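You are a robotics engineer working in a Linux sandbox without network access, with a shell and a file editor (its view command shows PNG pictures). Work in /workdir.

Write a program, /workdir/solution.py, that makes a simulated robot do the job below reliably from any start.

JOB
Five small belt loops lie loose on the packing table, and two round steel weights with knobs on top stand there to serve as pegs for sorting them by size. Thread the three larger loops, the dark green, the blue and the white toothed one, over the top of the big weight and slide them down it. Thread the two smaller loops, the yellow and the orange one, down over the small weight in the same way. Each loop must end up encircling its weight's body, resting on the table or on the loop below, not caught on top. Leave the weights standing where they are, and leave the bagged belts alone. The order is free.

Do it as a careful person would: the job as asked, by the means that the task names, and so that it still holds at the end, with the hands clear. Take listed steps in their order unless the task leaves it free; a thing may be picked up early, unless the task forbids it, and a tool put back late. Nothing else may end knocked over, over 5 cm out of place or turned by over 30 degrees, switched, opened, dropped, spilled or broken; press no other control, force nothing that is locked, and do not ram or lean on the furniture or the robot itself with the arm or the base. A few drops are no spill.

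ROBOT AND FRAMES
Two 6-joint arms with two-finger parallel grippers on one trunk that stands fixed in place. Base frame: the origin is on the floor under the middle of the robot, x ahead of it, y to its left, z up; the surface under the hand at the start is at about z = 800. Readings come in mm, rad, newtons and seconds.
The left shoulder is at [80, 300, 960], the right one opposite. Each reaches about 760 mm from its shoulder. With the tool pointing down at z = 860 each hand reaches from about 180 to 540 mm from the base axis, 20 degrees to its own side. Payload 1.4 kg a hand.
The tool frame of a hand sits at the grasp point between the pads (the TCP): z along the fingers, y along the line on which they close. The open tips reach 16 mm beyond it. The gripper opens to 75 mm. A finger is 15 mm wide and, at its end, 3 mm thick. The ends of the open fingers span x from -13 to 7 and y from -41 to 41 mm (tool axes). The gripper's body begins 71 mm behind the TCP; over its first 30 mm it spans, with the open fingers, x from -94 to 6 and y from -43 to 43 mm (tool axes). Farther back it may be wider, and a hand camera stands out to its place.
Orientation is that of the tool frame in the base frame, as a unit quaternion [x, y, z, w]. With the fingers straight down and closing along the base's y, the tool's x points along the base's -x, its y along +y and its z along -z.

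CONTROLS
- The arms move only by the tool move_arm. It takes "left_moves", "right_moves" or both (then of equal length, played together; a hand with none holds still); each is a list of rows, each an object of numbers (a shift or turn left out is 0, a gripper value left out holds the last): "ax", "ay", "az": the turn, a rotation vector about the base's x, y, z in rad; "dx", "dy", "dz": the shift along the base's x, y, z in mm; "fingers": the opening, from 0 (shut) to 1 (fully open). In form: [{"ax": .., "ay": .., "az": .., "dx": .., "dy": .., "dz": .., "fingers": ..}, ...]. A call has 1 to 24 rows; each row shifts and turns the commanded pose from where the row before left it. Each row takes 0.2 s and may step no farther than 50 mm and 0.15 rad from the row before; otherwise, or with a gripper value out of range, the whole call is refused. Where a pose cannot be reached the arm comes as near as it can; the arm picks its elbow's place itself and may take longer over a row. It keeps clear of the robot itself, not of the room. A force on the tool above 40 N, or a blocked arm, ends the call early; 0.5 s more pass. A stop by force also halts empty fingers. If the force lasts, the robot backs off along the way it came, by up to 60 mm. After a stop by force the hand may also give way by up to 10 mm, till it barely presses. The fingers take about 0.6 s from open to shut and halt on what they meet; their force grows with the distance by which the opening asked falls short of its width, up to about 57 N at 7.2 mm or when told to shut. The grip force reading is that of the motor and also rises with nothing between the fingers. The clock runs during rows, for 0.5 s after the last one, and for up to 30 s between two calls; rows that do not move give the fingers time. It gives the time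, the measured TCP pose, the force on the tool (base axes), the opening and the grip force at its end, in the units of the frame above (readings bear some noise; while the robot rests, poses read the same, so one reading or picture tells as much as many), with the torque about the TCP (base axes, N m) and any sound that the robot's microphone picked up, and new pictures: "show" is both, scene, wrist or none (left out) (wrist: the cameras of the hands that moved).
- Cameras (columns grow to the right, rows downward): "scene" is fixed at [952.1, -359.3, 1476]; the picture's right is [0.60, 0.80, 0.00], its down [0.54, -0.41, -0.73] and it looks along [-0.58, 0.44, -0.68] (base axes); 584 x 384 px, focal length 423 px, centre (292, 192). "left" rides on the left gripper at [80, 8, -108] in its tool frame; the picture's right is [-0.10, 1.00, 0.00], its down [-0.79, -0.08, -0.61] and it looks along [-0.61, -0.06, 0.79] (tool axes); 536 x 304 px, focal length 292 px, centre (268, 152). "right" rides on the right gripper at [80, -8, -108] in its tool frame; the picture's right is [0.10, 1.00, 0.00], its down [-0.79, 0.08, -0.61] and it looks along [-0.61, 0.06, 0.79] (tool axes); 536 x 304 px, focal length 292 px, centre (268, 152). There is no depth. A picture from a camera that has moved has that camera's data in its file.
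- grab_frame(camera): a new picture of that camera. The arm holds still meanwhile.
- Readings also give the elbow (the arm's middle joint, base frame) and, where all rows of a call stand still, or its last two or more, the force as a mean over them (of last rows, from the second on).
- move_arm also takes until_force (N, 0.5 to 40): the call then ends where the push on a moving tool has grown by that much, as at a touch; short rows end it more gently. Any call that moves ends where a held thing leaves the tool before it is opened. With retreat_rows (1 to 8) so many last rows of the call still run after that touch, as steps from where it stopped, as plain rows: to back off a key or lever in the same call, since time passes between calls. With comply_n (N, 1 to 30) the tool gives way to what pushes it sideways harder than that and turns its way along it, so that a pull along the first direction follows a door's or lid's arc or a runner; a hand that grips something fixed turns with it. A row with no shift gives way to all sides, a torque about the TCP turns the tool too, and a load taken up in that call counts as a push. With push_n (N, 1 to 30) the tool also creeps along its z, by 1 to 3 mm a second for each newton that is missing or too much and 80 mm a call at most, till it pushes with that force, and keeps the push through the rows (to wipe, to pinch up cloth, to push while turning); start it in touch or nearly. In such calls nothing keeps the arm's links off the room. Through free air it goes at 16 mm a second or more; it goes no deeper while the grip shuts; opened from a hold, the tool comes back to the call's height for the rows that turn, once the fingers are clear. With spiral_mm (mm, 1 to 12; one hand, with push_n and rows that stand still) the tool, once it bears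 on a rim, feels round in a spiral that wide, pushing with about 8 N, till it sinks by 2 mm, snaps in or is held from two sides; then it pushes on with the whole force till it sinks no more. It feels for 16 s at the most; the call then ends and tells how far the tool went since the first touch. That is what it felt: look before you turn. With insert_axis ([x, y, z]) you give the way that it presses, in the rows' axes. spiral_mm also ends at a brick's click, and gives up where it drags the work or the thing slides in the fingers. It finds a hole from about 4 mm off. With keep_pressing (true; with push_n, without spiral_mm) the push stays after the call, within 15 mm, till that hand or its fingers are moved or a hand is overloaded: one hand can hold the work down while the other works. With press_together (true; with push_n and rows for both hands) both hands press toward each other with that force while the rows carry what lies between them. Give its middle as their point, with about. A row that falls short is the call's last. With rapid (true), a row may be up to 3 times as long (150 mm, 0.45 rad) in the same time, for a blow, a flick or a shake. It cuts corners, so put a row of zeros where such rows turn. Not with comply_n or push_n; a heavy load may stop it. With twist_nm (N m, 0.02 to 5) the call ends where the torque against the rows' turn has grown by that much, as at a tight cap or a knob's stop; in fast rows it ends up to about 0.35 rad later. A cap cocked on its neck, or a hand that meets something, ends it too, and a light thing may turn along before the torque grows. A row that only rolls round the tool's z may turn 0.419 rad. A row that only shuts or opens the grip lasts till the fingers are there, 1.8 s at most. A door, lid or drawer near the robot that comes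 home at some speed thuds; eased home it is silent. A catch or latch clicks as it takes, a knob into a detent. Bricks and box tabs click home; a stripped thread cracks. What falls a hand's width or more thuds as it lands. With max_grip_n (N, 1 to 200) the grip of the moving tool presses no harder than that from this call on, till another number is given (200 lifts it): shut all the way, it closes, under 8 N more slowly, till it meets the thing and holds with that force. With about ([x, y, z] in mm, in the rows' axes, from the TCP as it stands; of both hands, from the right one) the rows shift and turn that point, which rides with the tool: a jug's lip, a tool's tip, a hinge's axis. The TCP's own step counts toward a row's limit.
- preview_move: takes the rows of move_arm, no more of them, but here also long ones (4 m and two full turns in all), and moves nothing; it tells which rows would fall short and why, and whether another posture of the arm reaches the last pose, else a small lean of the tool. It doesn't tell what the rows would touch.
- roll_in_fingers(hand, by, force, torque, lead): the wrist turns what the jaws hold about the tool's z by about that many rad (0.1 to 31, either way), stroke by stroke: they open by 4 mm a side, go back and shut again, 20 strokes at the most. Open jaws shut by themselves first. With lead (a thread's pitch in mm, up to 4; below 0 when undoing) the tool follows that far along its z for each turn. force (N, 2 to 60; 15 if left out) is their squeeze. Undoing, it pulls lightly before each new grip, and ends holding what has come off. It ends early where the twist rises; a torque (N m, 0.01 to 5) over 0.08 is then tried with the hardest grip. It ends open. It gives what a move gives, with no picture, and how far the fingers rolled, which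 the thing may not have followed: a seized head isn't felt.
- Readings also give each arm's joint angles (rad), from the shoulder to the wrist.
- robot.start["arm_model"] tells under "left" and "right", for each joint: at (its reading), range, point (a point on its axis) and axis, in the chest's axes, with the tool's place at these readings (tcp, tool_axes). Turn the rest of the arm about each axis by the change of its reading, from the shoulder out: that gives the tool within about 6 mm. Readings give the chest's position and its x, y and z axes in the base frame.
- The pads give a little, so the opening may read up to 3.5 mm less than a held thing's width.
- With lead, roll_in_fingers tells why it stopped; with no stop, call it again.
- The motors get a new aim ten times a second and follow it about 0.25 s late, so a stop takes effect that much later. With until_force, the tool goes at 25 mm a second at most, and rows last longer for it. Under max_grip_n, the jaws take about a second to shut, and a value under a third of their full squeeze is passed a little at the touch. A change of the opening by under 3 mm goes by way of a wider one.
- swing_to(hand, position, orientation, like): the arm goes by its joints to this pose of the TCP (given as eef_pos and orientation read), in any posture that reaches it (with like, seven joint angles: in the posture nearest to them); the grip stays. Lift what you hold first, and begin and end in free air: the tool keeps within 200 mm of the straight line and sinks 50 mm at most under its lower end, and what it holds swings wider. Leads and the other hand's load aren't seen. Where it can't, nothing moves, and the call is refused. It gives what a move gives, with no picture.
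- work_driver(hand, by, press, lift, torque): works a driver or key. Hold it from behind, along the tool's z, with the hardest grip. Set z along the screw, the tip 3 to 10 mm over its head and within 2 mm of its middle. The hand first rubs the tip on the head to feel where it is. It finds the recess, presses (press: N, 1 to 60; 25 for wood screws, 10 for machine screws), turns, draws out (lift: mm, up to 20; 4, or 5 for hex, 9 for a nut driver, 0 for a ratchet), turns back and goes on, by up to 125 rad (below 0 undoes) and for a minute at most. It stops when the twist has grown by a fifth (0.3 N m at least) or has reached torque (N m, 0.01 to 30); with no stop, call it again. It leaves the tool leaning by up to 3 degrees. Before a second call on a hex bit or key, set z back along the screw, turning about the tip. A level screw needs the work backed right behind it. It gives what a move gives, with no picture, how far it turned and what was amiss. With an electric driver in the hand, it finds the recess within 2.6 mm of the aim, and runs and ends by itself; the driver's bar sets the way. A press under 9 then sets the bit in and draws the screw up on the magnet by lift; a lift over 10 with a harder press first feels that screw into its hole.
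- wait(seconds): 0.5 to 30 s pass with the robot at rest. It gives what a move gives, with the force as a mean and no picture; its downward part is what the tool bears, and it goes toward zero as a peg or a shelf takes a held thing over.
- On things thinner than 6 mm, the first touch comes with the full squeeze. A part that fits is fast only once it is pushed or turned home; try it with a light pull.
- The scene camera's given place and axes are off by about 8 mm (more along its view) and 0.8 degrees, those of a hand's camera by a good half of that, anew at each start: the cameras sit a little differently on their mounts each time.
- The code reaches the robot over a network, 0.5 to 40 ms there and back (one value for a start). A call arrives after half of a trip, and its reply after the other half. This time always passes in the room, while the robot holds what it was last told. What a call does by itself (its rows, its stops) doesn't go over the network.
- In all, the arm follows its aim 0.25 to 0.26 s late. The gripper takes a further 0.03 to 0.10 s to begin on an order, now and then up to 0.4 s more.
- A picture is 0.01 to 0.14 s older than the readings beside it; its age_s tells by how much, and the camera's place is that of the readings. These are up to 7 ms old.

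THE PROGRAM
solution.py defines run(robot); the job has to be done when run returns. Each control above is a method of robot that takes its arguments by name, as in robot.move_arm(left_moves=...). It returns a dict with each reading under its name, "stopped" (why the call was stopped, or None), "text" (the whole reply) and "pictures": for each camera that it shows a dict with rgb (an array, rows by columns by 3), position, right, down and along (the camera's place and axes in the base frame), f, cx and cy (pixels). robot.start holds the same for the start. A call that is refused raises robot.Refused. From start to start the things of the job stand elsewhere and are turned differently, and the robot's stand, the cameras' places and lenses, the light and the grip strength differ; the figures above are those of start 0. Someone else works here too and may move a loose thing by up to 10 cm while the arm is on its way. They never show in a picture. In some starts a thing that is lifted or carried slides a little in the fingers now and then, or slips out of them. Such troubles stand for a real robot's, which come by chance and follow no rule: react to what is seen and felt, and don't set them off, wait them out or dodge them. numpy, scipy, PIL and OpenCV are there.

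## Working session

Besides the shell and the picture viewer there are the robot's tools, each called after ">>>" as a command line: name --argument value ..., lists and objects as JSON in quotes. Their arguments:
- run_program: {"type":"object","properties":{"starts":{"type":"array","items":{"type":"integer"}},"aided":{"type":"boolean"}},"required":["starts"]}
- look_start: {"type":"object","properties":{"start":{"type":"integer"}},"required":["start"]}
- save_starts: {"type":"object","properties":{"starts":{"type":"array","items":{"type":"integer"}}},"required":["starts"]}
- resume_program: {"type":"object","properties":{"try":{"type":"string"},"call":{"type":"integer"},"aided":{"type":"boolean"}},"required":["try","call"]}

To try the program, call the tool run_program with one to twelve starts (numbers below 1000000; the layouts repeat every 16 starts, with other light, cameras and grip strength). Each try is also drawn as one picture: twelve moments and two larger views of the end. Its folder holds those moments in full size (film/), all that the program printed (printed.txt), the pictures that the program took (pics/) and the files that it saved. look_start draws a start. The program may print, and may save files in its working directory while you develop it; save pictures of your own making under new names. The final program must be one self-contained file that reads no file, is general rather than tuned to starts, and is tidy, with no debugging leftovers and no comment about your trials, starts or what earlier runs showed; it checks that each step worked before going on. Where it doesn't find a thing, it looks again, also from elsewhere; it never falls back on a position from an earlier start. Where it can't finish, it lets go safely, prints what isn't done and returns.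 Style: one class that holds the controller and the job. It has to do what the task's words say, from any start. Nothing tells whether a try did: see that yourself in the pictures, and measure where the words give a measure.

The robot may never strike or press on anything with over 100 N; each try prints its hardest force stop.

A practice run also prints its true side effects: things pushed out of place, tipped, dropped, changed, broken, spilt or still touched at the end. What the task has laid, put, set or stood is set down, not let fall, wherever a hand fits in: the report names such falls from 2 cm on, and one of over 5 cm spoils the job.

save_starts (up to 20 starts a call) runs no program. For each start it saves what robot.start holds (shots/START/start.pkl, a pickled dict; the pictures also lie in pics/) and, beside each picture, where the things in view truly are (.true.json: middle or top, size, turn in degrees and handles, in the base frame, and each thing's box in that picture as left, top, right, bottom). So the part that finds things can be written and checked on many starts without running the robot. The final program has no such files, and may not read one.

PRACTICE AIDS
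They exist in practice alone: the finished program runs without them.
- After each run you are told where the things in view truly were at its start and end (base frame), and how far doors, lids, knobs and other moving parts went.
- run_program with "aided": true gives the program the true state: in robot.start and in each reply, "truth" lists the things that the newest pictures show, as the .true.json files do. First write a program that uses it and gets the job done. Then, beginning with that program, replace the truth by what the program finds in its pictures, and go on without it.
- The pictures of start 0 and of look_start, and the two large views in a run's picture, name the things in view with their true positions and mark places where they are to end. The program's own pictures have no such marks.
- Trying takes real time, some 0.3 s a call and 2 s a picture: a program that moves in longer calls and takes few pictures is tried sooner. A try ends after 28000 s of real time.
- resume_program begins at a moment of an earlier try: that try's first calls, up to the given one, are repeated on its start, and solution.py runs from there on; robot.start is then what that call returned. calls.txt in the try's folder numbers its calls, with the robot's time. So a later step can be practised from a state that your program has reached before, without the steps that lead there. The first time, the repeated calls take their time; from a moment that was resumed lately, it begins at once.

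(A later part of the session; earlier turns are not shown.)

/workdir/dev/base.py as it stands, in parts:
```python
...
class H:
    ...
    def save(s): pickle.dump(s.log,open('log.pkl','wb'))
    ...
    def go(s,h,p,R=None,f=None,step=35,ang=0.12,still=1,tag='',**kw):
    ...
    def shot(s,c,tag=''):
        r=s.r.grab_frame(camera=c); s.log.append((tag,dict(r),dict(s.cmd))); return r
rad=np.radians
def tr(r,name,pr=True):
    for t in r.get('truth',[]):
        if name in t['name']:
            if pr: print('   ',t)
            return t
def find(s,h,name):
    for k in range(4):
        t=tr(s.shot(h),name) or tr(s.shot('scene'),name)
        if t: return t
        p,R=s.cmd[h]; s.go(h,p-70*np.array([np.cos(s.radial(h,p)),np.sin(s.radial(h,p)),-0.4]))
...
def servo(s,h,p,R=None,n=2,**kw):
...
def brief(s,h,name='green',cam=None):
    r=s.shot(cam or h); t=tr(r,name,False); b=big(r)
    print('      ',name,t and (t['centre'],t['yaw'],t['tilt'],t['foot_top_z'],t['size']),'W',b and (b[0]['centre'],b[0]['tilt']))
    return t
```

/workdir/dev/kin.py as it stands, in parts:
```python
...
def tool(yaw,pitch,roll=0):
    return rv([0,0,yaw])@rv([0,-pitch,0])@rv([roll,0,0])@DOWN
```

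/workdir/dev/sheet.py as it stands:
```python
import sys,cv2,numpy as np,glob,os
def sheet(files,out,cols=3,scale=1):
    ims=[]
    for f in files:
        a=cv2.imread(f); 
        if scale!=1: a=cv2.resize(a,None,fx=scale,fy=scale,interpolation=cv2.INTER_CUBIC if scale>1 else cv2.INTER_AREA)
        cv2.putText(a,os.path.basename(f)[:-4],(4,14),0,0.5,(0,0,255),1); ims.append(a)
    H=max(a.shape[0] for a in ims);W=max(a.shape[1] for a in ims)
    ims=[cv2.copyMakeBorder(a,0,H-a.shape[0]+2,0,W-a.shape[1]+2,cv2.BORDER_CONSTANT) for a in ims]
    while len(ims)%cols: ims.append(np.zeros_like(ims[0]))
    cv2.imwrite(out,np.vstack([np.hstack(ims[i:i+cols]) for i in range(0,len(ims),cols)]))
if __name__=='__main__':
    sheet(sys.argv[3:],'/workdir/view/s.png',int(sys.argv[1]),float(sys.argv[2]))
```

View /workdir/view/s.png

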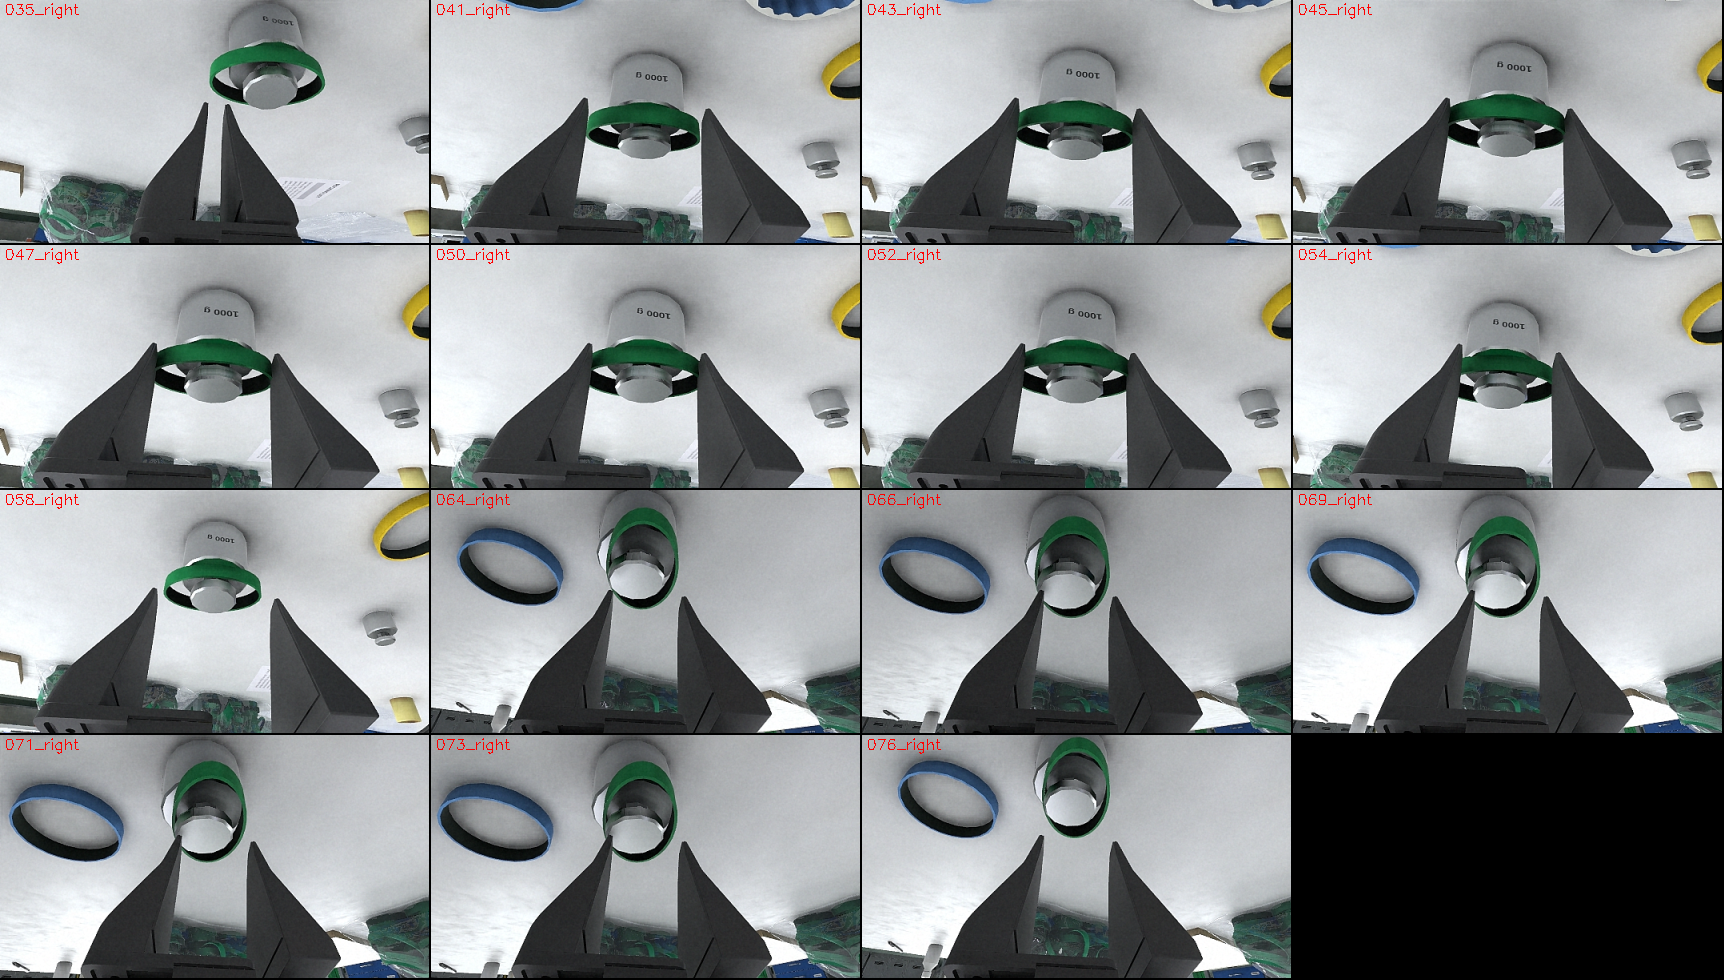

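```bash
cd /workdir; ls; ls dev runs; cat dev/kin.py dev/base.py dev/mk.sh dev/show.sh
```

```text
dev
pics
runs
shots
solution.py
start0
view
dev:
base.py
e1.py
e2.py
e3.py
e4.py
e5.py
e6.py
e7.py
e8.py
e9.py
kin.py
mk.sh
sheet.py
show.sh
vis0.py

runs:
002_start0
003_start0
004_start0
005_start0
006_start0
007_start0
008_start8
009_start8
010_start8
011_start8
012_start8
013_start8
014_start8
import numpy as np
from scipy.spatial.transform import Rotation as Rot
def rv(v): return Rot.from_rotvec(v).as_matrix()
class Arm:
    def __init__(s, model, chest):
        s.idx=[0,1,3,4,5,6]
        s.at=np.array(model['at'])[s.idx]; s.rng=np.array(model['range'])[s.idx]
        s.pt=np.array(model['point'])[s.idx]+chest; ax=np.array(model['axis'])[s.idx]
        s.ax=ax/np.linalg.norm(ax,axis=1)[:,None]
        s.tcp=np.array(model['tcp'])+chest; s.R=Rot.from_matrix(np.array(model['tool_axes']).T).as_matrix()
    def fk(s,q,jac=False):
        R=np.eye(3); t=np.zeros(3); P=[];A=[]
        for i in range(6):
            P.append(R@s.pt[i]+t); A.append(R@s.ax[i])
            r=rv(s.ax[i]*(q[i]-s.at[i])); t=t+R@(s.pt[i]-r@s.pt[i]); R=R@r
        p=R@s.tcp+t; Rt=R@s.R
        if not jac: return p,Rt
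        P=np.array(P);A=np.array(A)
        return p,Rt,np.vstack([np.cross(A,p-P).T,A.T]),P
    def ik(s,p,R,q=None):
        q=(s.at if q is None else q).copy()
        for it in range(80):
            p0,R0,J,_=s.fk(q,True)
            e=np.r_[p-p0,200*Rot.from_matrix(R@R0.T).as_rotvec()]
            if np.linalg.norm(e)<0.05: break
            J=J.copy();J[3:]*=200
            dq=np.linalg.solve(J.T@J+100*np.eye(6),J.T@e)
            dq*=min(1,0.3/np.abs(dq).max())
            q=np.clip(q+dq,s.rng[:,0],s.rng[:,1])
        return q,np.linalg.norm(e)
DOWN=np.diag([-1.,1,-1])
def tool(yaw,pitch,roll=0):
    return rv([0,0,yaw])@rv([0,-pitch,0])@rv([roll,0,0])@DOWN
import os, pickle, time, cv2
class H:
    def __init__(s, robot):
        s.r=robot; s.last=robot.start; s.n=0; s.log=[]
        s.arm={h:Arm(robot.start['arm_model'][h],np.array(robot.start['chest position'])) for h in ('left','right')} if 'arm_model' in robot.start else None
        s.cmd={h:s.pose(h) for h in ('left','right')}
        s.rec('start',robot.start)
    def rec(s,tag,r):
        s.last=r
        s.log.append((tag,{k:v for k,v in r.items()},dict(s.cmd)))
        return r
    def save(s): pickle.dump(s.log,open('log.pkl','wb'))
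    def pose(s,h):
        return np.array(s.last[h+'_eef_pos']),Rot.from_quat(s.last[h+'_orientation']).as_matrix()
    def go(s,h,p,R=None,f=None,step=35,ang=0.12,still=1,tag='',**kw):
        p0,R0=s.cmd[h]; p=np.array(p,float); R=R0 if R is None else R
        w=Rot.from_matrix(R@R0.T).as_rotvec(); d=p-p0
        n=max(1,int(np.ceil(max(np.linalg.norm(d)/step,np.linalg.norm(w)/ang))))
        row=dict(dx=d[0]/n,dy=d[1]/n,dz=d[2]/n,ax=w[0]/n,ay=w[1]/n,az=w[2]/n)
        if f is not None: row['fingers']=f
        rows=[row]*n+[{'dx':0}]*still
        while rows:
            k=dict(kw)
            if len(rows)>24: k.pop('show',None)
            r=s.r.move_arm(**{h+'_moves':rows[:24]},**k); rows=rows[24:]
            if r['stopped']: break
        s.cmd[h]=(p,R)
        s.rec(tag,r)
        pm,Rm=s.pose(h)
        if r['stopped']: s.cmd[h]=(pm,Rm)
        print(tag,h,'t',r['time'],'aim',np.round(p,1),'err',np.round(pm-p,1),'rot',np.round(np.degrees(Rot.from_matrix(Rm@R.T).as_rotvec()),1),'F',r[h+'_wrist_force'],'op',r[h+'_opening'],r[h+'_gripper_force'],r['stopped'] or '')
        return r
    def radial(s,h,p):
        return np.arctan2(p[1]-(300 if h=='left' else -300),p[0]-60)
    def shot(s,c,tag=''):
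        r=s.r.grab_frame(camera=c); s.log.append((tag,dict(r),dict(s.cmd))); return r
rad=np.radians
def tr(r,name,pr=True):
    for t in r.get('truth',[]):
        if name in t['name']:
            if pr: print('   ',t)
            return t
def find(s,h,name):
    for k in range(4):
        t=tr(s.shot(h),name) or tr(s.shot('scene'),name)
        if t: return t
        p,R=s.cmd[h]; s.go(h,p-70*np.array([np.cos(s.radial(h,p)),np.sin(s.radial(h,p)),-0.4]))
def minpitch(s,h,p,y,lo=25):
    for a in range(lo,60,2):
        if s.arm[h].ik(np.array(p)+15*np.array([np.cos(s.radial(h,p)),np.sin(s.radial(h,p)),0]),tool(y,rad(a)))[1]<0.5: return rad(a)
    return rad(60)
def servo(s,h,p,R=None,n=2,**kw):
    p=np.array(p,float)
    r=s.go(h,p,R,**{k:v for k,v in kw.items() if k!='show'})
    for i in range(n):
        e=p-s.pose(h)[0]
        if np.linalg.norm(e)<1.5: break
        r=s.go(h,s.cmd[h][0]+e,R,still=2)
    if kw.get('show'): r=s.go(h,s.cmd[h][0],R,still=0,show=kw['show'])
    return r
def big(r):
    return [t for t in r.get('truth',[]) if t['name']=='check weight' and t['size'][0]>50]
def brief(s,h,name='green',cam=None):
    r=s.shot(cam or h); t=tr(r,name,False); b=big(r)
    print('      ',name,t and (t['centre'],t['yaw'],t['tilt'],t['foot_top_z'],t['size']),'W',b and (b[0]['centre'],b[0]['tilt']))
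    return t
#!/bin/bash
cd /workdir/dev; cat kin.py base.py $1 > ../solution.py
#!/bin/bash
cd /workdir; d=$(ls -d runs/* | tail -1); echo $d; cat $d/printed.txt | sed -e "s/'name': 'green belt', //; s/'size': [^]]*], //; s/rot \[[^]]*\]//" | cut -c1-150 | head -n ${3:--0}; python3 dev/sheet.py 4 0.8 $(ls $d/pics/*.png | grep ${2:-right} | tail -${1:-12})
```

View /workdir/start0/pics/000_scene.png

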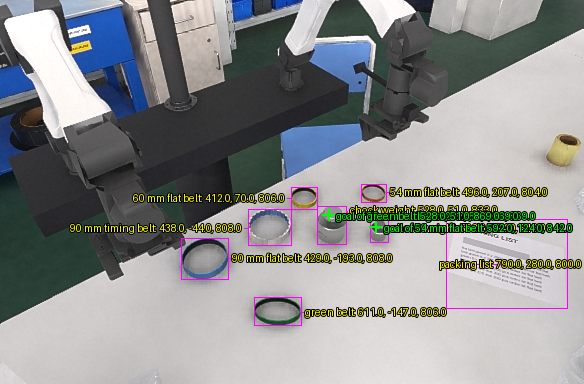

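```bash
cd /workdir; for d in runs/00[3-9]* runs/01*; do echo "== $d $(ls $d/pics | grep -c png)"; done; cat dev/e2.py dev/e3.py | head -80; cat shots/0/pics/*scene*.true.json | head -c 2500; cat dev/sheet.py
```

```text
== runs/003_start0 25
== runs/004_start0 4
== runs/005_start0 18
== runs/006_start0 17
== runs/007_start0 27
== runs/008_start8 17
== runs/009_start8 15
== runs/010_start8 12
== runs/011_start8 25
== runs/012_start8 7
== runs/013_start8 14
== runs/014_start8 15
def run(robot):
    s=H(robot); h='right'
    s.go(h,[400,-300,950],tool(0,0))
    t=tr(robot.start,'green')
    for k in range(4):
        c=np.array(t['centre'])*[1,1,0]; y=rad(t['yaw'])
        R=tool(y,minpitch(s,h,c+[20,-10,880],y))
        s.go(h,c+[0,0,850],R,still=3)
        t=find(s,h,'green')
        if np.hypot(*(np.array(t['centre'])-c)[:2])<2: break
    p=c+[0,0,812]
    s.go(h,p,R,show='wrist',step=8,still=2,tag='down')
    for f in (0.6,0.45,0.3,0.15,1):
        r=s.go(h,p,R,f=f,show='wrist',still=4,tag='squeeze'); tr(r,'green')
    r=s.go(h,p+[0,0,40],R,show='both');t=tr(r,'green')
    p[:2]=t['centre'][:2]
    r=s.go(h,p+[0,0,40]+R[:,1]*-23,R,f=0.4,show='wrist',still=2); tr(r,'green')
    r=s.go(h,p+R[:,1]*-23,R,show='wrist',still=2,step=10); tr(r,'green')
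    r=s.go(h,p+R[:,1]*-23,R,f=0,show='wrist',still=5); tr(r,'green')
    r=s.go(h,p+[-20,0,70]+R[:,1]*-23,R,show='both',still=3,step=15); tr(r,'green')
    s.save()
def run(robot):
    s=H(robot); h='right'
    s.go(h,[400,-300,950],tool(0,0))
    t=tr(robot.start,'green')
    for k in range(4):
        c=np.array(t['centre'])*[1,1,0]; y=rad(t['yaw'])
        R=tool(y,minpitch(s,h,c+[20,-10,880],y))
        s.go(h,c+[0,0,850],R,still=6,f=0.2)
        t=find(s,h,'green')
        if np.hypot(*(np.array(t['centre'])-c)[:2])<2: break
    fw=np.array([np.cos(y),np.sin(y),0])
    p=c+[0,0,810]-10*fw
    s.go(h,p+[0,0,30],R,still=1)
    s.go(h,p,R,show='wrist',step=8,still=2,tag='down')
    for f in (0.6,0.7,0.75,0.8,0.9,1.0,0.72):
        r=s.go(h,p,R,f=f,show='wrist',still=4,tag='spread'); tr(r,'green')
    r=s.go(h,p+[-10,0,60],R,show='both',step=10,still=2);t=tr(r,'green')
    R2=rv([0,0,-y])@R
    r=s.go(h,[470,-320,880],R2,show='wrist');t=tr(r,'green')
    r=s.go(h,[470,-320,812],R2,show='wrist',step=10);t=tr(r,'green')
    r=s.go(h,[470,-320,812],R2,f=0.2,still=4)
    r=s.go(h,[450,-320,880],R2,show='both');t=tr(r,'green')
    c=np.array(t['centre'])*[1,1,0]
    for a in (0,45,90):
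        R=tool(rad(t['yaw']+a),0)
        s.go(h,c+[0,0,860],R,f=0.2,still=2)
        servo(s,h,c+[0,0,840],R)
        s.go(h,s.cmd[h][0]-[0,0,26],R,step=8,still=2)
        for f in (0.72,1.0):
            r=s.go(h,s.cmd[h][0],R,f=f,show='wrist',still=4,tag='spread'); tr(r,'green')
        s.go(h,s.cmd[h][0],R,f=0.2,still=4)
        r=s.go(h,c+[0,0,860],R,show='wrist'); t2=tr(r,'green'); c=np.array(t2['centre'])*[1,1,0]
    s.save()
{"time_s": 0.0, "things": [{"name": "60 mm flat belt", "centre": [412.0, 70.0, 806.0], "size": [60.0, 52.0, 12.0], "yaw": -34.0, "tilt": 0, "foot_top_z": [800.0, 812.0], "box": [291, 187, 317, 209]}, {"name": "check weight", "centre": [592.0, 124.0, 819.0], "size": [34.0, 33.0, 39.0], "yaw": -86.0, "tilt": 0, "foot_top_z": [800.0, 839.0], "box": [370, 220, 388, 242]}, {"name": "54 mm flat belt", "centre": [496.0, 207.0, 804.0], "size": [54.0, 47.0, 8.0], "yaw": 77.0, "tilt": 0, "foot_top_z": [800.0, 808.0], "box": [361, 184, 386, 202]}, {"name": "90 mm timing belt", "centre": [438.0, -44.0, 808.0], "size": [90.0, 78.0, 16.0], "yaw": 93.0, "tilt": 0, "foot_top_z": [800.0, 816.0], "box": [248, 209, 291, 245]}, {"name": "check weight", "centre": [528.0, 51.0, 833.0], "size": [59.0, 57.0, 66.0], "yaw": 10.0, "tilt": 0, "foot_top_z": [800.0, 866.0], "box": [317, 206, 346, 244]}, {"name": "90 mm flat belt", "centre": [429.0, -193.0, 808.0], "size": [90.0, 78.0, 16.0], "yaw": -157.0, "tilt": 0, "foot_top_z": [800.0, 816.0], "box": [181, 238, 228, 279]}, {"name": "green belt", "centre": [611.0, -147.0, 806.0], "size": [83.0, 49.0, 13.0], "yaw": 49.0, "tilt": 0, "foot_top_z": [800.0, 813.0], "box": [254, 297, 301, 325]}, {"name": "packing list", "centre": [790.0, 280.0, 800.0], "corners": [[662.0, 292.0, 800.0], [736.0, 163.0, 800.0], [918.0, 268.0, 801.0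], [844.0, 397.0, 800.0]], "top_z": 801.0, "own_corners": [[736.0, 163.0, 800.0], [918.0, 268.0, 801.0], [844.0, 397.0, 800.0], [662.0, 292.0, 800.0]], "lies_open": 1.0, "box": [446, 219, 567, 308]}]}import sys,cv2,numpy as np,glob,os
def sheet(files,out,cols=3,scale=1):
    ims=[]
    for f in files:
        a=cv2.imread(f); 
        if scale!=1: a=cv2.resize(a,None,fx=scale,fy=scale,interpolation=cv2.INTER_CUBIC if scale>1 else cv2.INTER_AREA)
        cv2.putText(a,os.path.basename(f)[:-4],(4,14),0,0.5,(0,0,255),1); ims.append(a)
    H=max(a.shape[0] for a in ims);W=max(a.shape[1] for a in ims)
    ims=[cv2.copyMakeBorder(a,0,H-a.shape[0]+2,0,W-a.shape[1]+2,cv2.BORDER_CONSTANT) for a in ims]
    while len(ims)%cols: ims.append(np.zeros_like(ims[0]))
    cv2.imwrite(out,np.vstack([np.hstack(ims[i:i+cols]) for i in range(0,len(ims),cols)]))
if __name__=='__main__':
    sheet(sys.argv[3:],'/workdir/view/s.png',int(sys.argv[1]),float(sys.argv[2]))
```

```bash
cd /workdir; cat > dev/e10.py <<'EOF'
def run(robot):
    s=H(robot); h='left'
    t=tr(robot.start,'60 mm')
    for k in range(4):
        c=np.array(t['centre'])*[1,1,0]; y=rad(t['yaw']-90+180*(t['yaw']<0))
        y=(y+np.pi/2)%np.pi-np.pi/2
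        if y>0.5: y-=np.pi
        R=tool(y,0)
        s.go(h,c+[0,0,860],R,still=3)
        t=find(s,h,'60 mm')
        if np.hypot(*(np.array(t['centre'])-c)[:2])<2: break
    servo(s,h,c+[0,0,845],R,show='wrist')
    p=s.cmd[h][0]-[0,0,34]
    s.go(h,p,R,show='both',step=8,still=2,tag='down')
    for f in (0.7,0.55,0.4,0.25,1):
        r=s.go(h,p,R,f=f,show='both',still=4,tag='squeeze'); tr(r,'60 mm')
    s.save()
EOF
dev/mk.sh e10.py
```

```text
(no output)
```

>>> run_program --starts '[0]' --aided true

```text
start 0: the program ran to its end; ended at 20 s after 12 calls; force stops 0; side effects: none; picture: runs/015_start0/film.png
truly, at the start (base frame, mm): 60 mm flat belt middle [412.0, 70.0, 806.0], turned -34.0 degrees; check weight middle [592.0, 124.0, 819.0], turned -86.0 degrees; 54 mm flat belt middle [496.0, 207.0, 804.0], turned 77.0 degrees; 90 mm timing belt middle [438.0, -44.0, 808.0], turned 93.0 degrees; check weight middle [528.0, 51.0, 833.0], turned 10.0 degrees; 90 mm flat belt middle [429.0, -193.0, 808.0], turned -157.0 degrees; green belt middle [611.0, -147.0, 806.0], turned 49.0 degrees; packing list middle [790.0, 280.0, 800.0], its own corners [[736.0, 163.0, 800.0], [918.0, 268.0, 801.0], [844.0, 397.0, 800.0], [662.0, 292.0, 800.0]], 100% lying open
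truly, at the end (base frame, mm): 60 mm flat belt middle [410.0, 71.0, 806.0], turned -35.0 degrees; check weight middle [592.0, 124.0, 819.0], turned -86.0 degrees; 54 mm flat belt middle [496.0, 207.0, 804.0], turned 77.0 degrees; 90 mm timing belt middle [438.0, -44.0, 808.0], turned 93.0 degrees; check weight middle [528.0, 51.0, 833.0], turned 10.0 degrees; 90 mm flat belt middle [429.0, -193.0, 808.0], turned -157.0 degrees; green belt middle [611.0, -147.0, 806.0], turned 49.0 degrees; packing list middle [790.0, 280.0, 800.0], its own corners [[736.0, 163.0, 800.0], [918.0, 268.0, 801.0], [844.0, 397.0, 800.0], [662.0, 292.0, 800.0]], 100% lying open
    {'name': '60 mm flat belt', 'centre': [412.0, 70.0, 806.0], 'size': [60.0, 52.0, 12.0], 'yaw': -34.0, 'tilt': 0, 'foot_top_z': [800.0, 812.0]}
 left t 5.0 aim [412.  70. 860.] err [-1.3  1.   2.1] rot [-0.4 -0.1  0.3] F [-2.7, 3.7, -0.4] op 74.9 0.1 
    {'name': '60 mm flat belt', 'centre': [412.0, 70.0, 806.0], 'size': [60.0, 52.0, 12.0], 'yaw': -34.0, 'tilt': 0, 'foot_top_z': [800.0, 812.0]}
 left t 5.9 aim [412.  70. 845.] err [ 1.3 -1.6  7.4] rot [-0.8 -0.4  0.3] F [-1.2, 0.5, 1.5] op 74.9 0.0 
 left t 7.0 aim [410.7  71.6 837.6] err [ 0.4 -0.7  6.3] rot [-0.7 -0.2  0.2] F [-0.5, -0.7, 0.2] op 74.9 0.1 
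 left t 8.1 aim [411.6  70.7 838.7] err [-1.   0.7  3.4] rot [-0.5 -0.1  0.3] F [-3.1, 2.3, 0.2] op 74.9 0.0 
 left t 8.8 aim [411.6  70.7 838.7] err [-1.   0.6  3.4] rot [-0.5 -0.1  0.3] F [-3.7, 2.1, 0.3] op 74.9 0.0 
down left t 10.8 aim [411.6  70.7 804.7] err [ 1.4 -0.6 13.4] rot [-0.7 -0.5  0.3] F [0.0, 0.3, 4.9] op 74.9 0.1 
squeeze left t 12.9 aim [411.6  70.7 804.7] err [ 5.  -2.9 12.8] rot [-1.1 -1.3 -0.1] F [-1.1, 1.0, 4.0] op 52.8 0.3 
    {'name': '60 mm flat belt', 'centre': [414.0, 69.0, 806.0], 'size': [60.0, 52.0, 12.0], 'yaw': -34.0, 'tilt': 0, 'foot_top_z': [800.0, 812.0]}
squeeze left t 14.6 aim [411.6  70.7 804.7] err [ 5.8 -3.9 12.8] rot [-1.3 -1.5 -0.1] F [-0.3, 0.3, 4.3] op 41.0 0.8 
    {'name': '60 mm flat belt', 'centre': [415.0, 69.0, 806.0], 'size': [60.0, 52.0, 12.0], 'yaw': -35.0, 'tilt': 0, 'foot_top_z': [800.0, 812.0]}
squeeze left t 16.6 aim [411.6  70.7 804.7] err [ 5.5 -3.5 12.8] rot [-1.  -1.5 -0.1] F [-0.3, 0.6, 4.5] op 30.7 4.4 
    {'name': '60 mm flat belt', 'centre': [414.0, 69.0, 806.0], 'size': [60.0, 52.0, 12.0], 'yaw': -35.0, 'tilt': 0, 'foot_top_z': [800.0, 812.0]}
squeeze left t 18.3 aim [411.6  70.7 804.7] err [ 5.9 -3.6 12.7] rot [-1.1 -1.6 -0.1] F [-1.4, -0.2, 4.6] op 26.4 56.2 
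    {'name': '60 mm flat belt', 'centre': [415.0, 69.0, 806.0], 'size': [60.0, 52.0, 12.0], 'yaw': -35.0, 'tilt': 0, 'foot_top_z': [800.0, 812.0]}
squeeze left t 20.4 aim [411.6  70.7 804.7] err [ 3.7 -2.7 15.4] rot [-0.8 -1.4  0.2] F [-2.4, 0.9, 0.1] op 74.9 0.0 
    {'name': '60 mm flat belt', 'centre': [410.0, 71.0, 806.0], 'size': [60.0, 52.0, 12.0], 'yaw': -35.0, 'tilt': 0, 'foot_top_z': [800.0, 812.0]}
```

```bash
cd /workdir; ls runs/015_start0/pics | grep png; python3 dev/sheet.py 3 1 $(ls runs/015_start0/pics/*left.png | tail -6)
```

```text
000_left.png
000_right.png
000_scene.png
002_left.png
007_left.png
008_left.png
008_scene.png
009_left.png
009_scene.png
010_left.png
010_scene.png
011_left.png
011_scene.png
012_left.png
012_scene.png
013_left.png
013_scene.png
```

View /workdir/view/s.png

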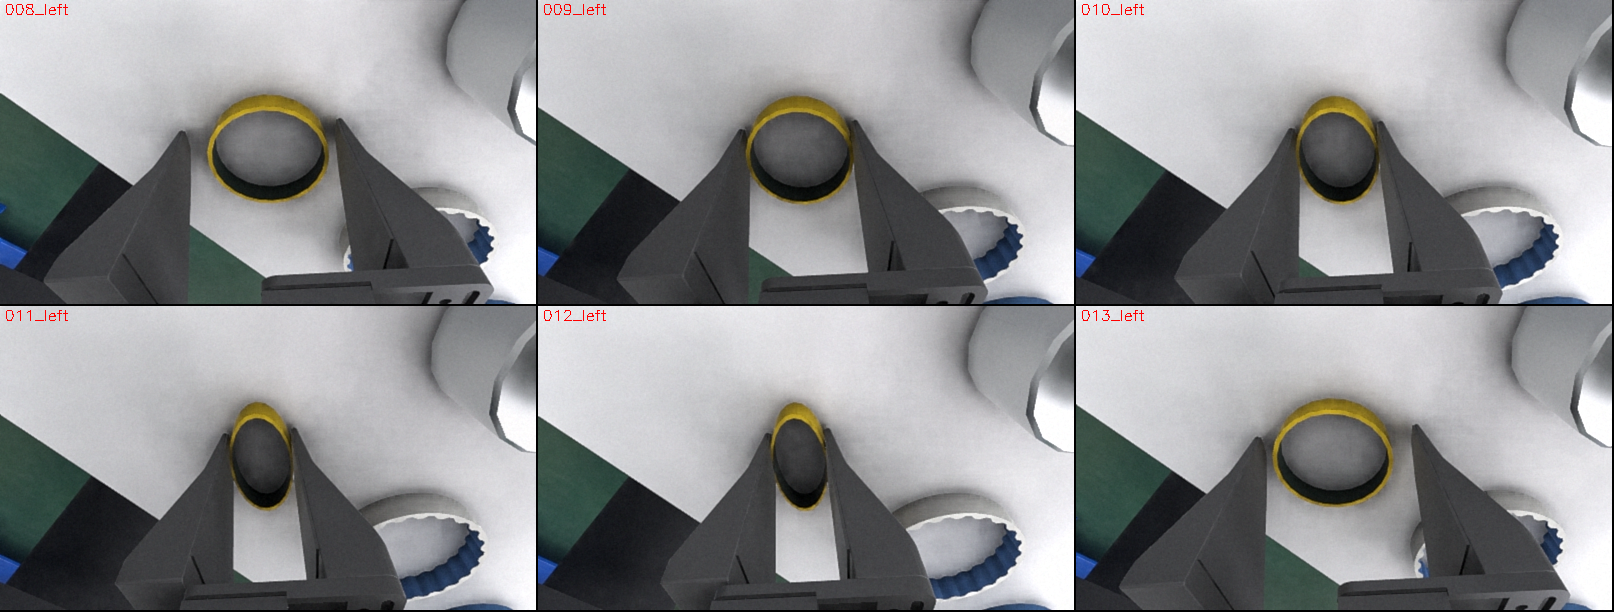

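```bash
cd /workdir; grep -h spread runs/00[5-7]*/printed.txt | cut -c1-170 | head -24; echo; cat dev/e9.py; tail -12 runs/013_start8/printed.txt | cut -c1-200; tail -5 runs/013_start8/calls.txt | cut -c1-200
```

```text
spread right t 13.7 aim [ 604.4 -154.5  810. ] err [1.6 1.1 7.5] rot [-0.1 -0.9 -0.1] F [-0.8, 0.5, 1.7] op 28.3 0.1 
spread right t 20.0 aim [ 604.4 -154.5  810. ] err [2.  1.4 7.8] rot [ 0.  -0.9 -0.2] F [1.7, 0.5, 1.5] op 28.8 0.1 
spread right t 26.4 aim [ 604.4 -154.5  810. ] err [2.6 1.7 8. ] rot [ 0.1 -1.2 -0.2] F [2.9, 0.7, 2.6] op 29.3 0.1 
spread right t 32.7 aim [ 604.4 -154.5  810. ] err [3.1 1.5 8.2] rot [ 0.4 -1.2 -0.1] F [1.0, 0.2, 2.8] op 29.5 0.1 
spread right t 39.0 aim [ 604.4 -154.5  810. ] err [3.3 1.5 8.1] rot [ 0.3 -1.4 -0.1] F [-0.5, 0.1, 2.3] op 30.0 0.1 
spread right t 45.3 aim [ 604.4 -154.5  810. ] err [3.8 1.2 8.4] rot [ 0.4 -1.3 -0.1] F [-0.9, 1.3, 1.0] op 30.5 0.0 
spread right t 51.7 aim [ 604.4 -154.5  810. ] err [4.1 1.7 8.6] rot [ 0.4 -1.3 -0.1] F [-2.4, 0.1, 1.5] op 30.7 0.0 
spread right t 73.9 aim [ 472.9 -318.   808.8] err [ 2.3 -1.9  7.6] rot [-0.1 -0.8 -0.4] F [-4.3, -0.3, 2.6] op 25.9 0.0 
spread right t 80.2 aim [ 472.9 -318.   808.8] err [ 2.1 -1.7  7.7] rot [-0.3 -0.7 -0.1] F [-2.1, 0.1, 3.0] op 26.4 0.1 
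spread right t 95.5 aim [ 474.5 -317.4  811.5] err [ 1.8 -1.4  5.7] rot [-0.  -1.  -0.2] F [-3.5, 1.0, 2.7] op 28.3 0.0 
spread right t 103.8 aim [ 474.5 -317.4  811.5] err [ 1.6 -0.8  6.2] rot [-0.1 -0.8  0. ] F [-1.3, -0.4, 1.0] op 28.6 0.1 
spread right t 116.1 aim [ 472.3 -319.1  808.3] err [5.1 0.5 6.9] rot [-0.1 -1.8 -0.1] F [0.0, -0.6, 1.8] op 51.1 0.0 
spread right t 122.5 aim [ 472.3 -319.1  808.3] err [4.2 0.2 7.3] rot [-0.1 -1.5 -0.1] F [-2.5, -0.8, 3.7] op 52.8 0.1 

def run(robot):
    s=H(robot); h='right'
    W=np.array([466,-48,0.]); t=brief(s,h)
    y=rad(31); R=tool(y,rad(20)); fw=np.array([np.cos(y),np.sin(y),0])
    g=W-fw*32
    s.go(h,g+[0,0,900],R,f=1,still=3)
    servo(s,h,g+[0,0,880],R)
    s.go(h,s.cmd[h][0]-[0,0,22],R,still=2,step=6); brief(s,h)
    for k in range(3):
        s.go(h,s.cmd[h][0]+fw*9,R,still=2,step=4); brief(s,h)
    for f in (0.93,0.86,0.8):
        s.go(h,s.cmd[h][0],R,f=f,still=4); brief(s,h)
    s.go(h,s.cmd[h][0],R,f=1,still=4)
    s.go(h,s.cmd[h][0]+[0,0,50]-fw*10,R,still=2,step=8); t=brief(s,h)
    c=np.array(t['centre'])*[1,1,0]
    y=rad((t['yaw']+90)%180-90); R=tool(y,rad(15))
    g=c-R[:,2]*[1,1,0]*14
    s.go(h,g+[0,0,905],R,f=0.58,still=3)
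    servo(s,h,g+[0,0,890],R); brief(s,h)
    print('press')
    for k in range(4):
        s.go(h,s.cmd[h][0]-[0,0,27],R,still=3,step=5); t=brief(s,h)
    s.go(h,s.cmd[h][0]+[0,0,130],R,still=1); brief(s,h)
    s.save()
 right t 19.9 aim [483.6 -83.2 884. ] err [0.3 1.8 6.6] rot [ 0.4 -0.4  0.3] F [0.9, 0.1, 1.3] op 7.8 58.0 
       green ([467.0, -47.0, 884.0], 123.0, 10, [869.0, 898.0], [83.0, 49.0, 13.0]) W ([466.0, -48.0, 833.0], 0)
 right t 21.6 aim [483.6 -83.2 873. ] err [-0.   1.3  8.3] rot [ 0.4 -0.6  0.3] F [2.1, 0.6, 3.2] op 7.8 58.0 
       green ([467.0, -48.0, 875.0], 124.0, 10, [860.0, 889.0], [83.0, 49.0, 13.0]) W ([466.0, -48.0, 833.0], 0)
 right t 23.4 aim [483.6 -83.2 862. ] err [-1.   0.7  5.9] rot [ 0.2 -0.4  0.3] F [-1.4, -0.3, 0.3] op 7.8 57.8 
       green ([466.0, -48.0, 861.0], 123.0, 10, [846.0, 876.0], [83.0, 49.0, 13.0]) W ([466.0, -48.0, 833.0], 0)
 right t 25.2 aim [483.6 -83.2 851. ] err [ 0.5  1.7 11.6] rot [ 0.4 -0.6  0.3] F [6.0, 2.7, 6.0] op 7.8 57.8 
       green ([467.0, -47.0, 856.0], 124.0, 10, [841.0, 871.0], [83.0, 49.0, 13.0]) W ([466.0, -48.0, 833.0], 0)
 right t 26.8 aim [483.6 -83.2 859. ] err [-0.6  0.5  3.4] rot [ 0.2 -0.4  0.3] F [-2.6, -0.7, 0.0] op 10.5 0.1 
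       green ([468.0, -48.0, 852.0], 122.0, 3, [843.0, 861.0], [83.0, 49.0, 13.0]) W ([466.0, -48.0, 833.0], 0)
 right t 29.1 aim [483.6 -83.2 909. ] err [-2.8 -0.1 -9.9] rot [-0.4  1.1  0.1] F [0.5, 0.3, -2.0] op 10.5 0.1 
       green ([467.0, -49.0, 850.0], 121.0, 0, [844.0, 857.0], [83.0, 49.0, 13.0]) W ([466.0, -48.0, 833.0], 0)
25 25.2 s grab_frame
26 26.8 s move_arm
27 26.8 s grab_frame
28 29.1 s move_arm
29 29.1 s grab_frame
```

```bash
cd /workdir; cat > dev/e11.py <<'EOF'
def run(robot):
    s=H(robot); h='right'
    t=brief(s,h)
    c=np.array(t['centre'])*[1,1,0]
    y=rad(31-30); R=tool(y,rad(14))
    g=c-R[:,2]*[1,1,0]*16+[-3,0,0]
    s.go(h,g+[0,0,915],R,f=0.8,still=3)
    servo(s,h,g+[0,0,885],R); brief(s,h)
    print('press')
    for k in range(5):
        s.go(h,s.cmd[h][0]-[0,0,14 if k<1 else 24],R,still=3,step=5); t=brief(s,h); s.shot('scene')
    s.go(h,s.cmd[h][0]+[0,0,140],R,still=1); brief(s,h)
    s.save()
EOF
dev/mk.sh e11.py
```

```text
(no output)
```

>>> resume_program --try "013_start8" --call 28 --aided true

```text
start 8: the program ran to its end; ended at 46 s after 23 calls; force stops 0; side effects: none; picture: runs/016_start8/film.png
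truly, at the start (base frame, mm): 60 mm flat belt middle [355.0, 78.0, 806.0], turned -78.0 degrees; check weight middle [449.0, 201.0, 819.0], turned 158.0 degrees; 54 mm flat belt middle [350.0, 309.0, 804.0], turned 123.0 degrees; 90 mm timing belt middle [326.0, -44.0, 808.0], turned 122.0 degrees; check weight middle [466.0, -48.0, 833.0], turned -63.0 degrees; 90 mm flat belt middle [400.0, -160.0, 808.0], turned 90.0 degrees; green belt middle [541.0, -226.0, 806.0], turned 143.0 degrees; packing list middle [740.0, 330.0, 800.0], its own corners [[686.0, 213.0, 800.0], [868.0, 318.0, 801.0], [794.0, 447.0, 800.0], [612.0, 342.0, 800.0]], 100% lying open; bag of belts middle [701.0, -512.0, 890.0], turned 93.0 degrees
truly, at the end (base frame, mm): check weight middle [449.0, 201.0, 819.0], turned 158.0 degrees; 54 mm flat belt middle [350.0, 309.0, 804.0], turned 123.0 degrees; 90 mm timing belt middle [326.0, -44.0, 808.0], turned 122.0 degrees; check weight middle [466.0, -48.0, 833.0], turned -63.0 degrees; 90 mm flat belt middle [400.0, -160.0, 808.0], turned 90.0 degrees; green belt middle [468.0, -48.0, 850.0], turned 121.0 degrees; packing list middle [740.0, 330.0, 800.0], its own corners [[686.0, 213.0, 800.0], [868.0, 318.0, 801.0], [794.0, 447.0, 800.0], [612.0, 342.0, 800.0]], 100% lying open
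       green ([467.0, -49.0, 850.0], 121.0, 0, [844.0, 857.0], [83.0, 49.0, 13.0]) W ([466.0, -48.0, 833.0], 0)
 right t 31.3 aim [460.1 -49.1 915. ] err [ 2.  -0.2 11.8] rot [ 0.2 -1.2  0.3] F [0.7, -0.3, 1.8] op 60.1 0.1 
 right t 32.2 aim [460.1 -49.1 885. ] err [ 2.5  0.9 12.4] rot [ 0.2 -1.2  0.3] F [-1.3, -2.0, 0.5] op 60.1 0.0 
 right t 33.3 aim [457.7 -49.9 872.6] err [ 2.1 -0.4  9.4] rot [-0.  -0.8  0.3] F [3.4, 0.6, 1.4] op 60.1 0.0 
 right t 34.4 aim [458.  -48.7 875.6] err [ 1.1 -1.3  7.6] rot [-0.  -0.7  0.3] F [-3.1, -2.7, -1.0] op 60.1 0.1 
       green ([467.0, -49.0, 850.0], 121.0, 0, [844.0, 857.0], [83.0, 49.0, 13.0]) W ([466.0, -48.0, 833.0], 0)
press
 right t 36.2 aim [458.  -48.7 861.6] err [ 2.7  0.6 13.4] rot [ 0.3 -1.3  0.4] F [0.2, -0.1, 1.8] op 60.1 0.1 
       green ([467.0, -49.0, 850.0], 121.0, 0, [844.0, 857.0], [83.0, 49.0, 13.0]) W ([466.0, -48.0, 833.0], 0)
 right t 38.3 aim [458.  -48.7 837.6] err [ 3.2  0.9 35. ] rot [ 0.9 -2.2  0.4] F [1.4, 2.3, 9.0] op 60.1 0.0 
       green ([467.0, -49.0, 850.0], 121.0, 0, [844.0, 857.0], [83.0, 49.0, 13.0]) W ([466.0, -48.0, 833.0], 0)
 right t 40.5 aim [458.  -48.7 813.6] err [ 3.3  1.  57.3] rot [ 1.2 -2.7  0.3] F [-0.3, -0.6, 18.1] op 60.1 0.0 
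       green ([468.0, -48.0, 850.0], 121.0, 0, [844.0, 857.0], [83.0, 49.0, 13.0]) W ([466.0, -48.0, 833.0], 0)
 right t 42.7 aim [458.  -48.7 789.6] err [ 4.   0.8 80. ] rot [ 1.4 -3.6  0.4] F [-4.3, -2.4, 26.3] op 60.1 0.0 
       green ([468.0, -48.0, 850.0], 121.0, 0, [844.0, 857.0], [83.0, 49.0, 13.0]) W ([466.0, -48.0, 833.0], 0)
 right t 44.8 aim [458.  -48.7 765.6] err [ 4.   0.4 98.5] rot [ 1.1 -3.8  0.5] F [-7.5, -3.4, 31.5] op 60.1 0.2 
       green ([468.0, -48.0, 850.0], 121.0, 0, [844.0, 857.0], [83.0, 49.0, 13.0]) W ([466.0, -48.0, 833.0], 0)
 right t 46.4 aim [458.  -48.7 905.6] err [ 0.2 -2.2 11.7] rot [-0.3 -1.4  0.6] F [-5.5, -3.2, -1.4] op 60.1 0.2 
       green ([468.0, -48.0, 850.0], 121.0, 0, [844.0, 857.0], [83.0, 49.0, 13.0]) W ([466.0, -48.0, 833.0], 0)
```

```bash
cd /workdir; dev/show.sh 8 right
```

```text
runs/016_start8
       green ([467.0, -49.0, 850.0], 121.0, 0, [844.0, 857.0], [83.0, 49.0, 13.0]) W ([466.0, -48.0, 833.0], 0)
 right t 31.3 aim [460.1 -49.1 915. ] err [ 2.  -0.2 11.8]  F [0.7, -0.3, 1.8] op 60.1 0.1 
 right t 32.2 aim [460.1 -49.1 885. ] err [ 2.5  0.9 12.4]  F [-1.3, -2.0, 0.5] op 60.1 0.0 
 right t 33.3 aim [457.7 -49.9 872.6] err [ 2.1 -0.4  9.4]  F [3.4, 0.6, 1.4] op 60.1 0.0 
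 right t 34.4 aim [458.  -48.7 875.6] err [ 1.1 -1.3  7.6]  F [-3.1, -2.7, -1.0] op 60.1 0.1 
       green ([467.0, -49.0, 850.0], 121.0, 0, [844.0, 857.0], [83.0, 49.0, 13.0]) W ([466.0, -48.0, 833.0], 0)
press
 right t 36.2 aim [458.  -48.7 861.6] err [ 2.7  0.6 13.4]  F [0.2, -0.1, 1.8] op 60.1 0.1 
       green ([467.0, -49.0, 850.0], 121.0, 0, [844.0, 857.0], [83.0, 49.0, 13.0]) W ([466.0, -48.0, 833.0], 0)
 right t 38.3 aim [458.  -48.7 837.6] err [ 3.2  0.9 35. ]  F [1.4, 2.3, 9.0] op 60.1 0.0 
       green ([467.0, -49.0, 850.0], 121.0, 0, [844.0, 857.0], [83.0, 49.0, 13.0]) W ([466.0, -48.0, 833.0], 0)
 right t 40.5 aim [458.  -48.7 813.6] err [ 3.3  1.  57.3]  F [-0.3, -0.6, 18.1] op 60.1 0.0 
       green ([468.0, -48.0, 850.0], 121.0, 0, [844.0, 857.0], [83.0, 49.0, 13.0]) W ([466.0, -48.0, 833.0], 0)
 right t 42.7 aim [458.  -48.7 789.6] err [ 4.   0.8 80. ]  F [-4.3, -2.4, 26.3] op 60.1 0.0 
       green ([468.0, -48.0, 850.0], 121.0, 0, [844.0, 857.0], [83.0, 49.0, 13.0]) W ([466.0, -48.0, 833.0], 0)
 right t 44.8 aim [458.  -48.7 765.6] err [ 4.   0.4 98.5]  F [-7.5, -3.4, 31.5] op 60.1 0.2 
       green ([468.0, -48.0, 850.0], 121.0, 0, [844.0, 857.0], [83.0, 49.0, 13.0]) W ([466.0, -48.0, 833.0], 0)
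 right t 46.4 aim [458.  -48.7 905.6] err [ 0.2 -2.2 11.7]  F [-5.5, -3.2, -1.4] op 60.1 0.2 
       green ([468.0, -48.0, 850.0], 121.0, 0, [844.0, 857.0], [83.0, 49.0, 13.0]) W ([466.0, -48.0, 833.0], 0)
```

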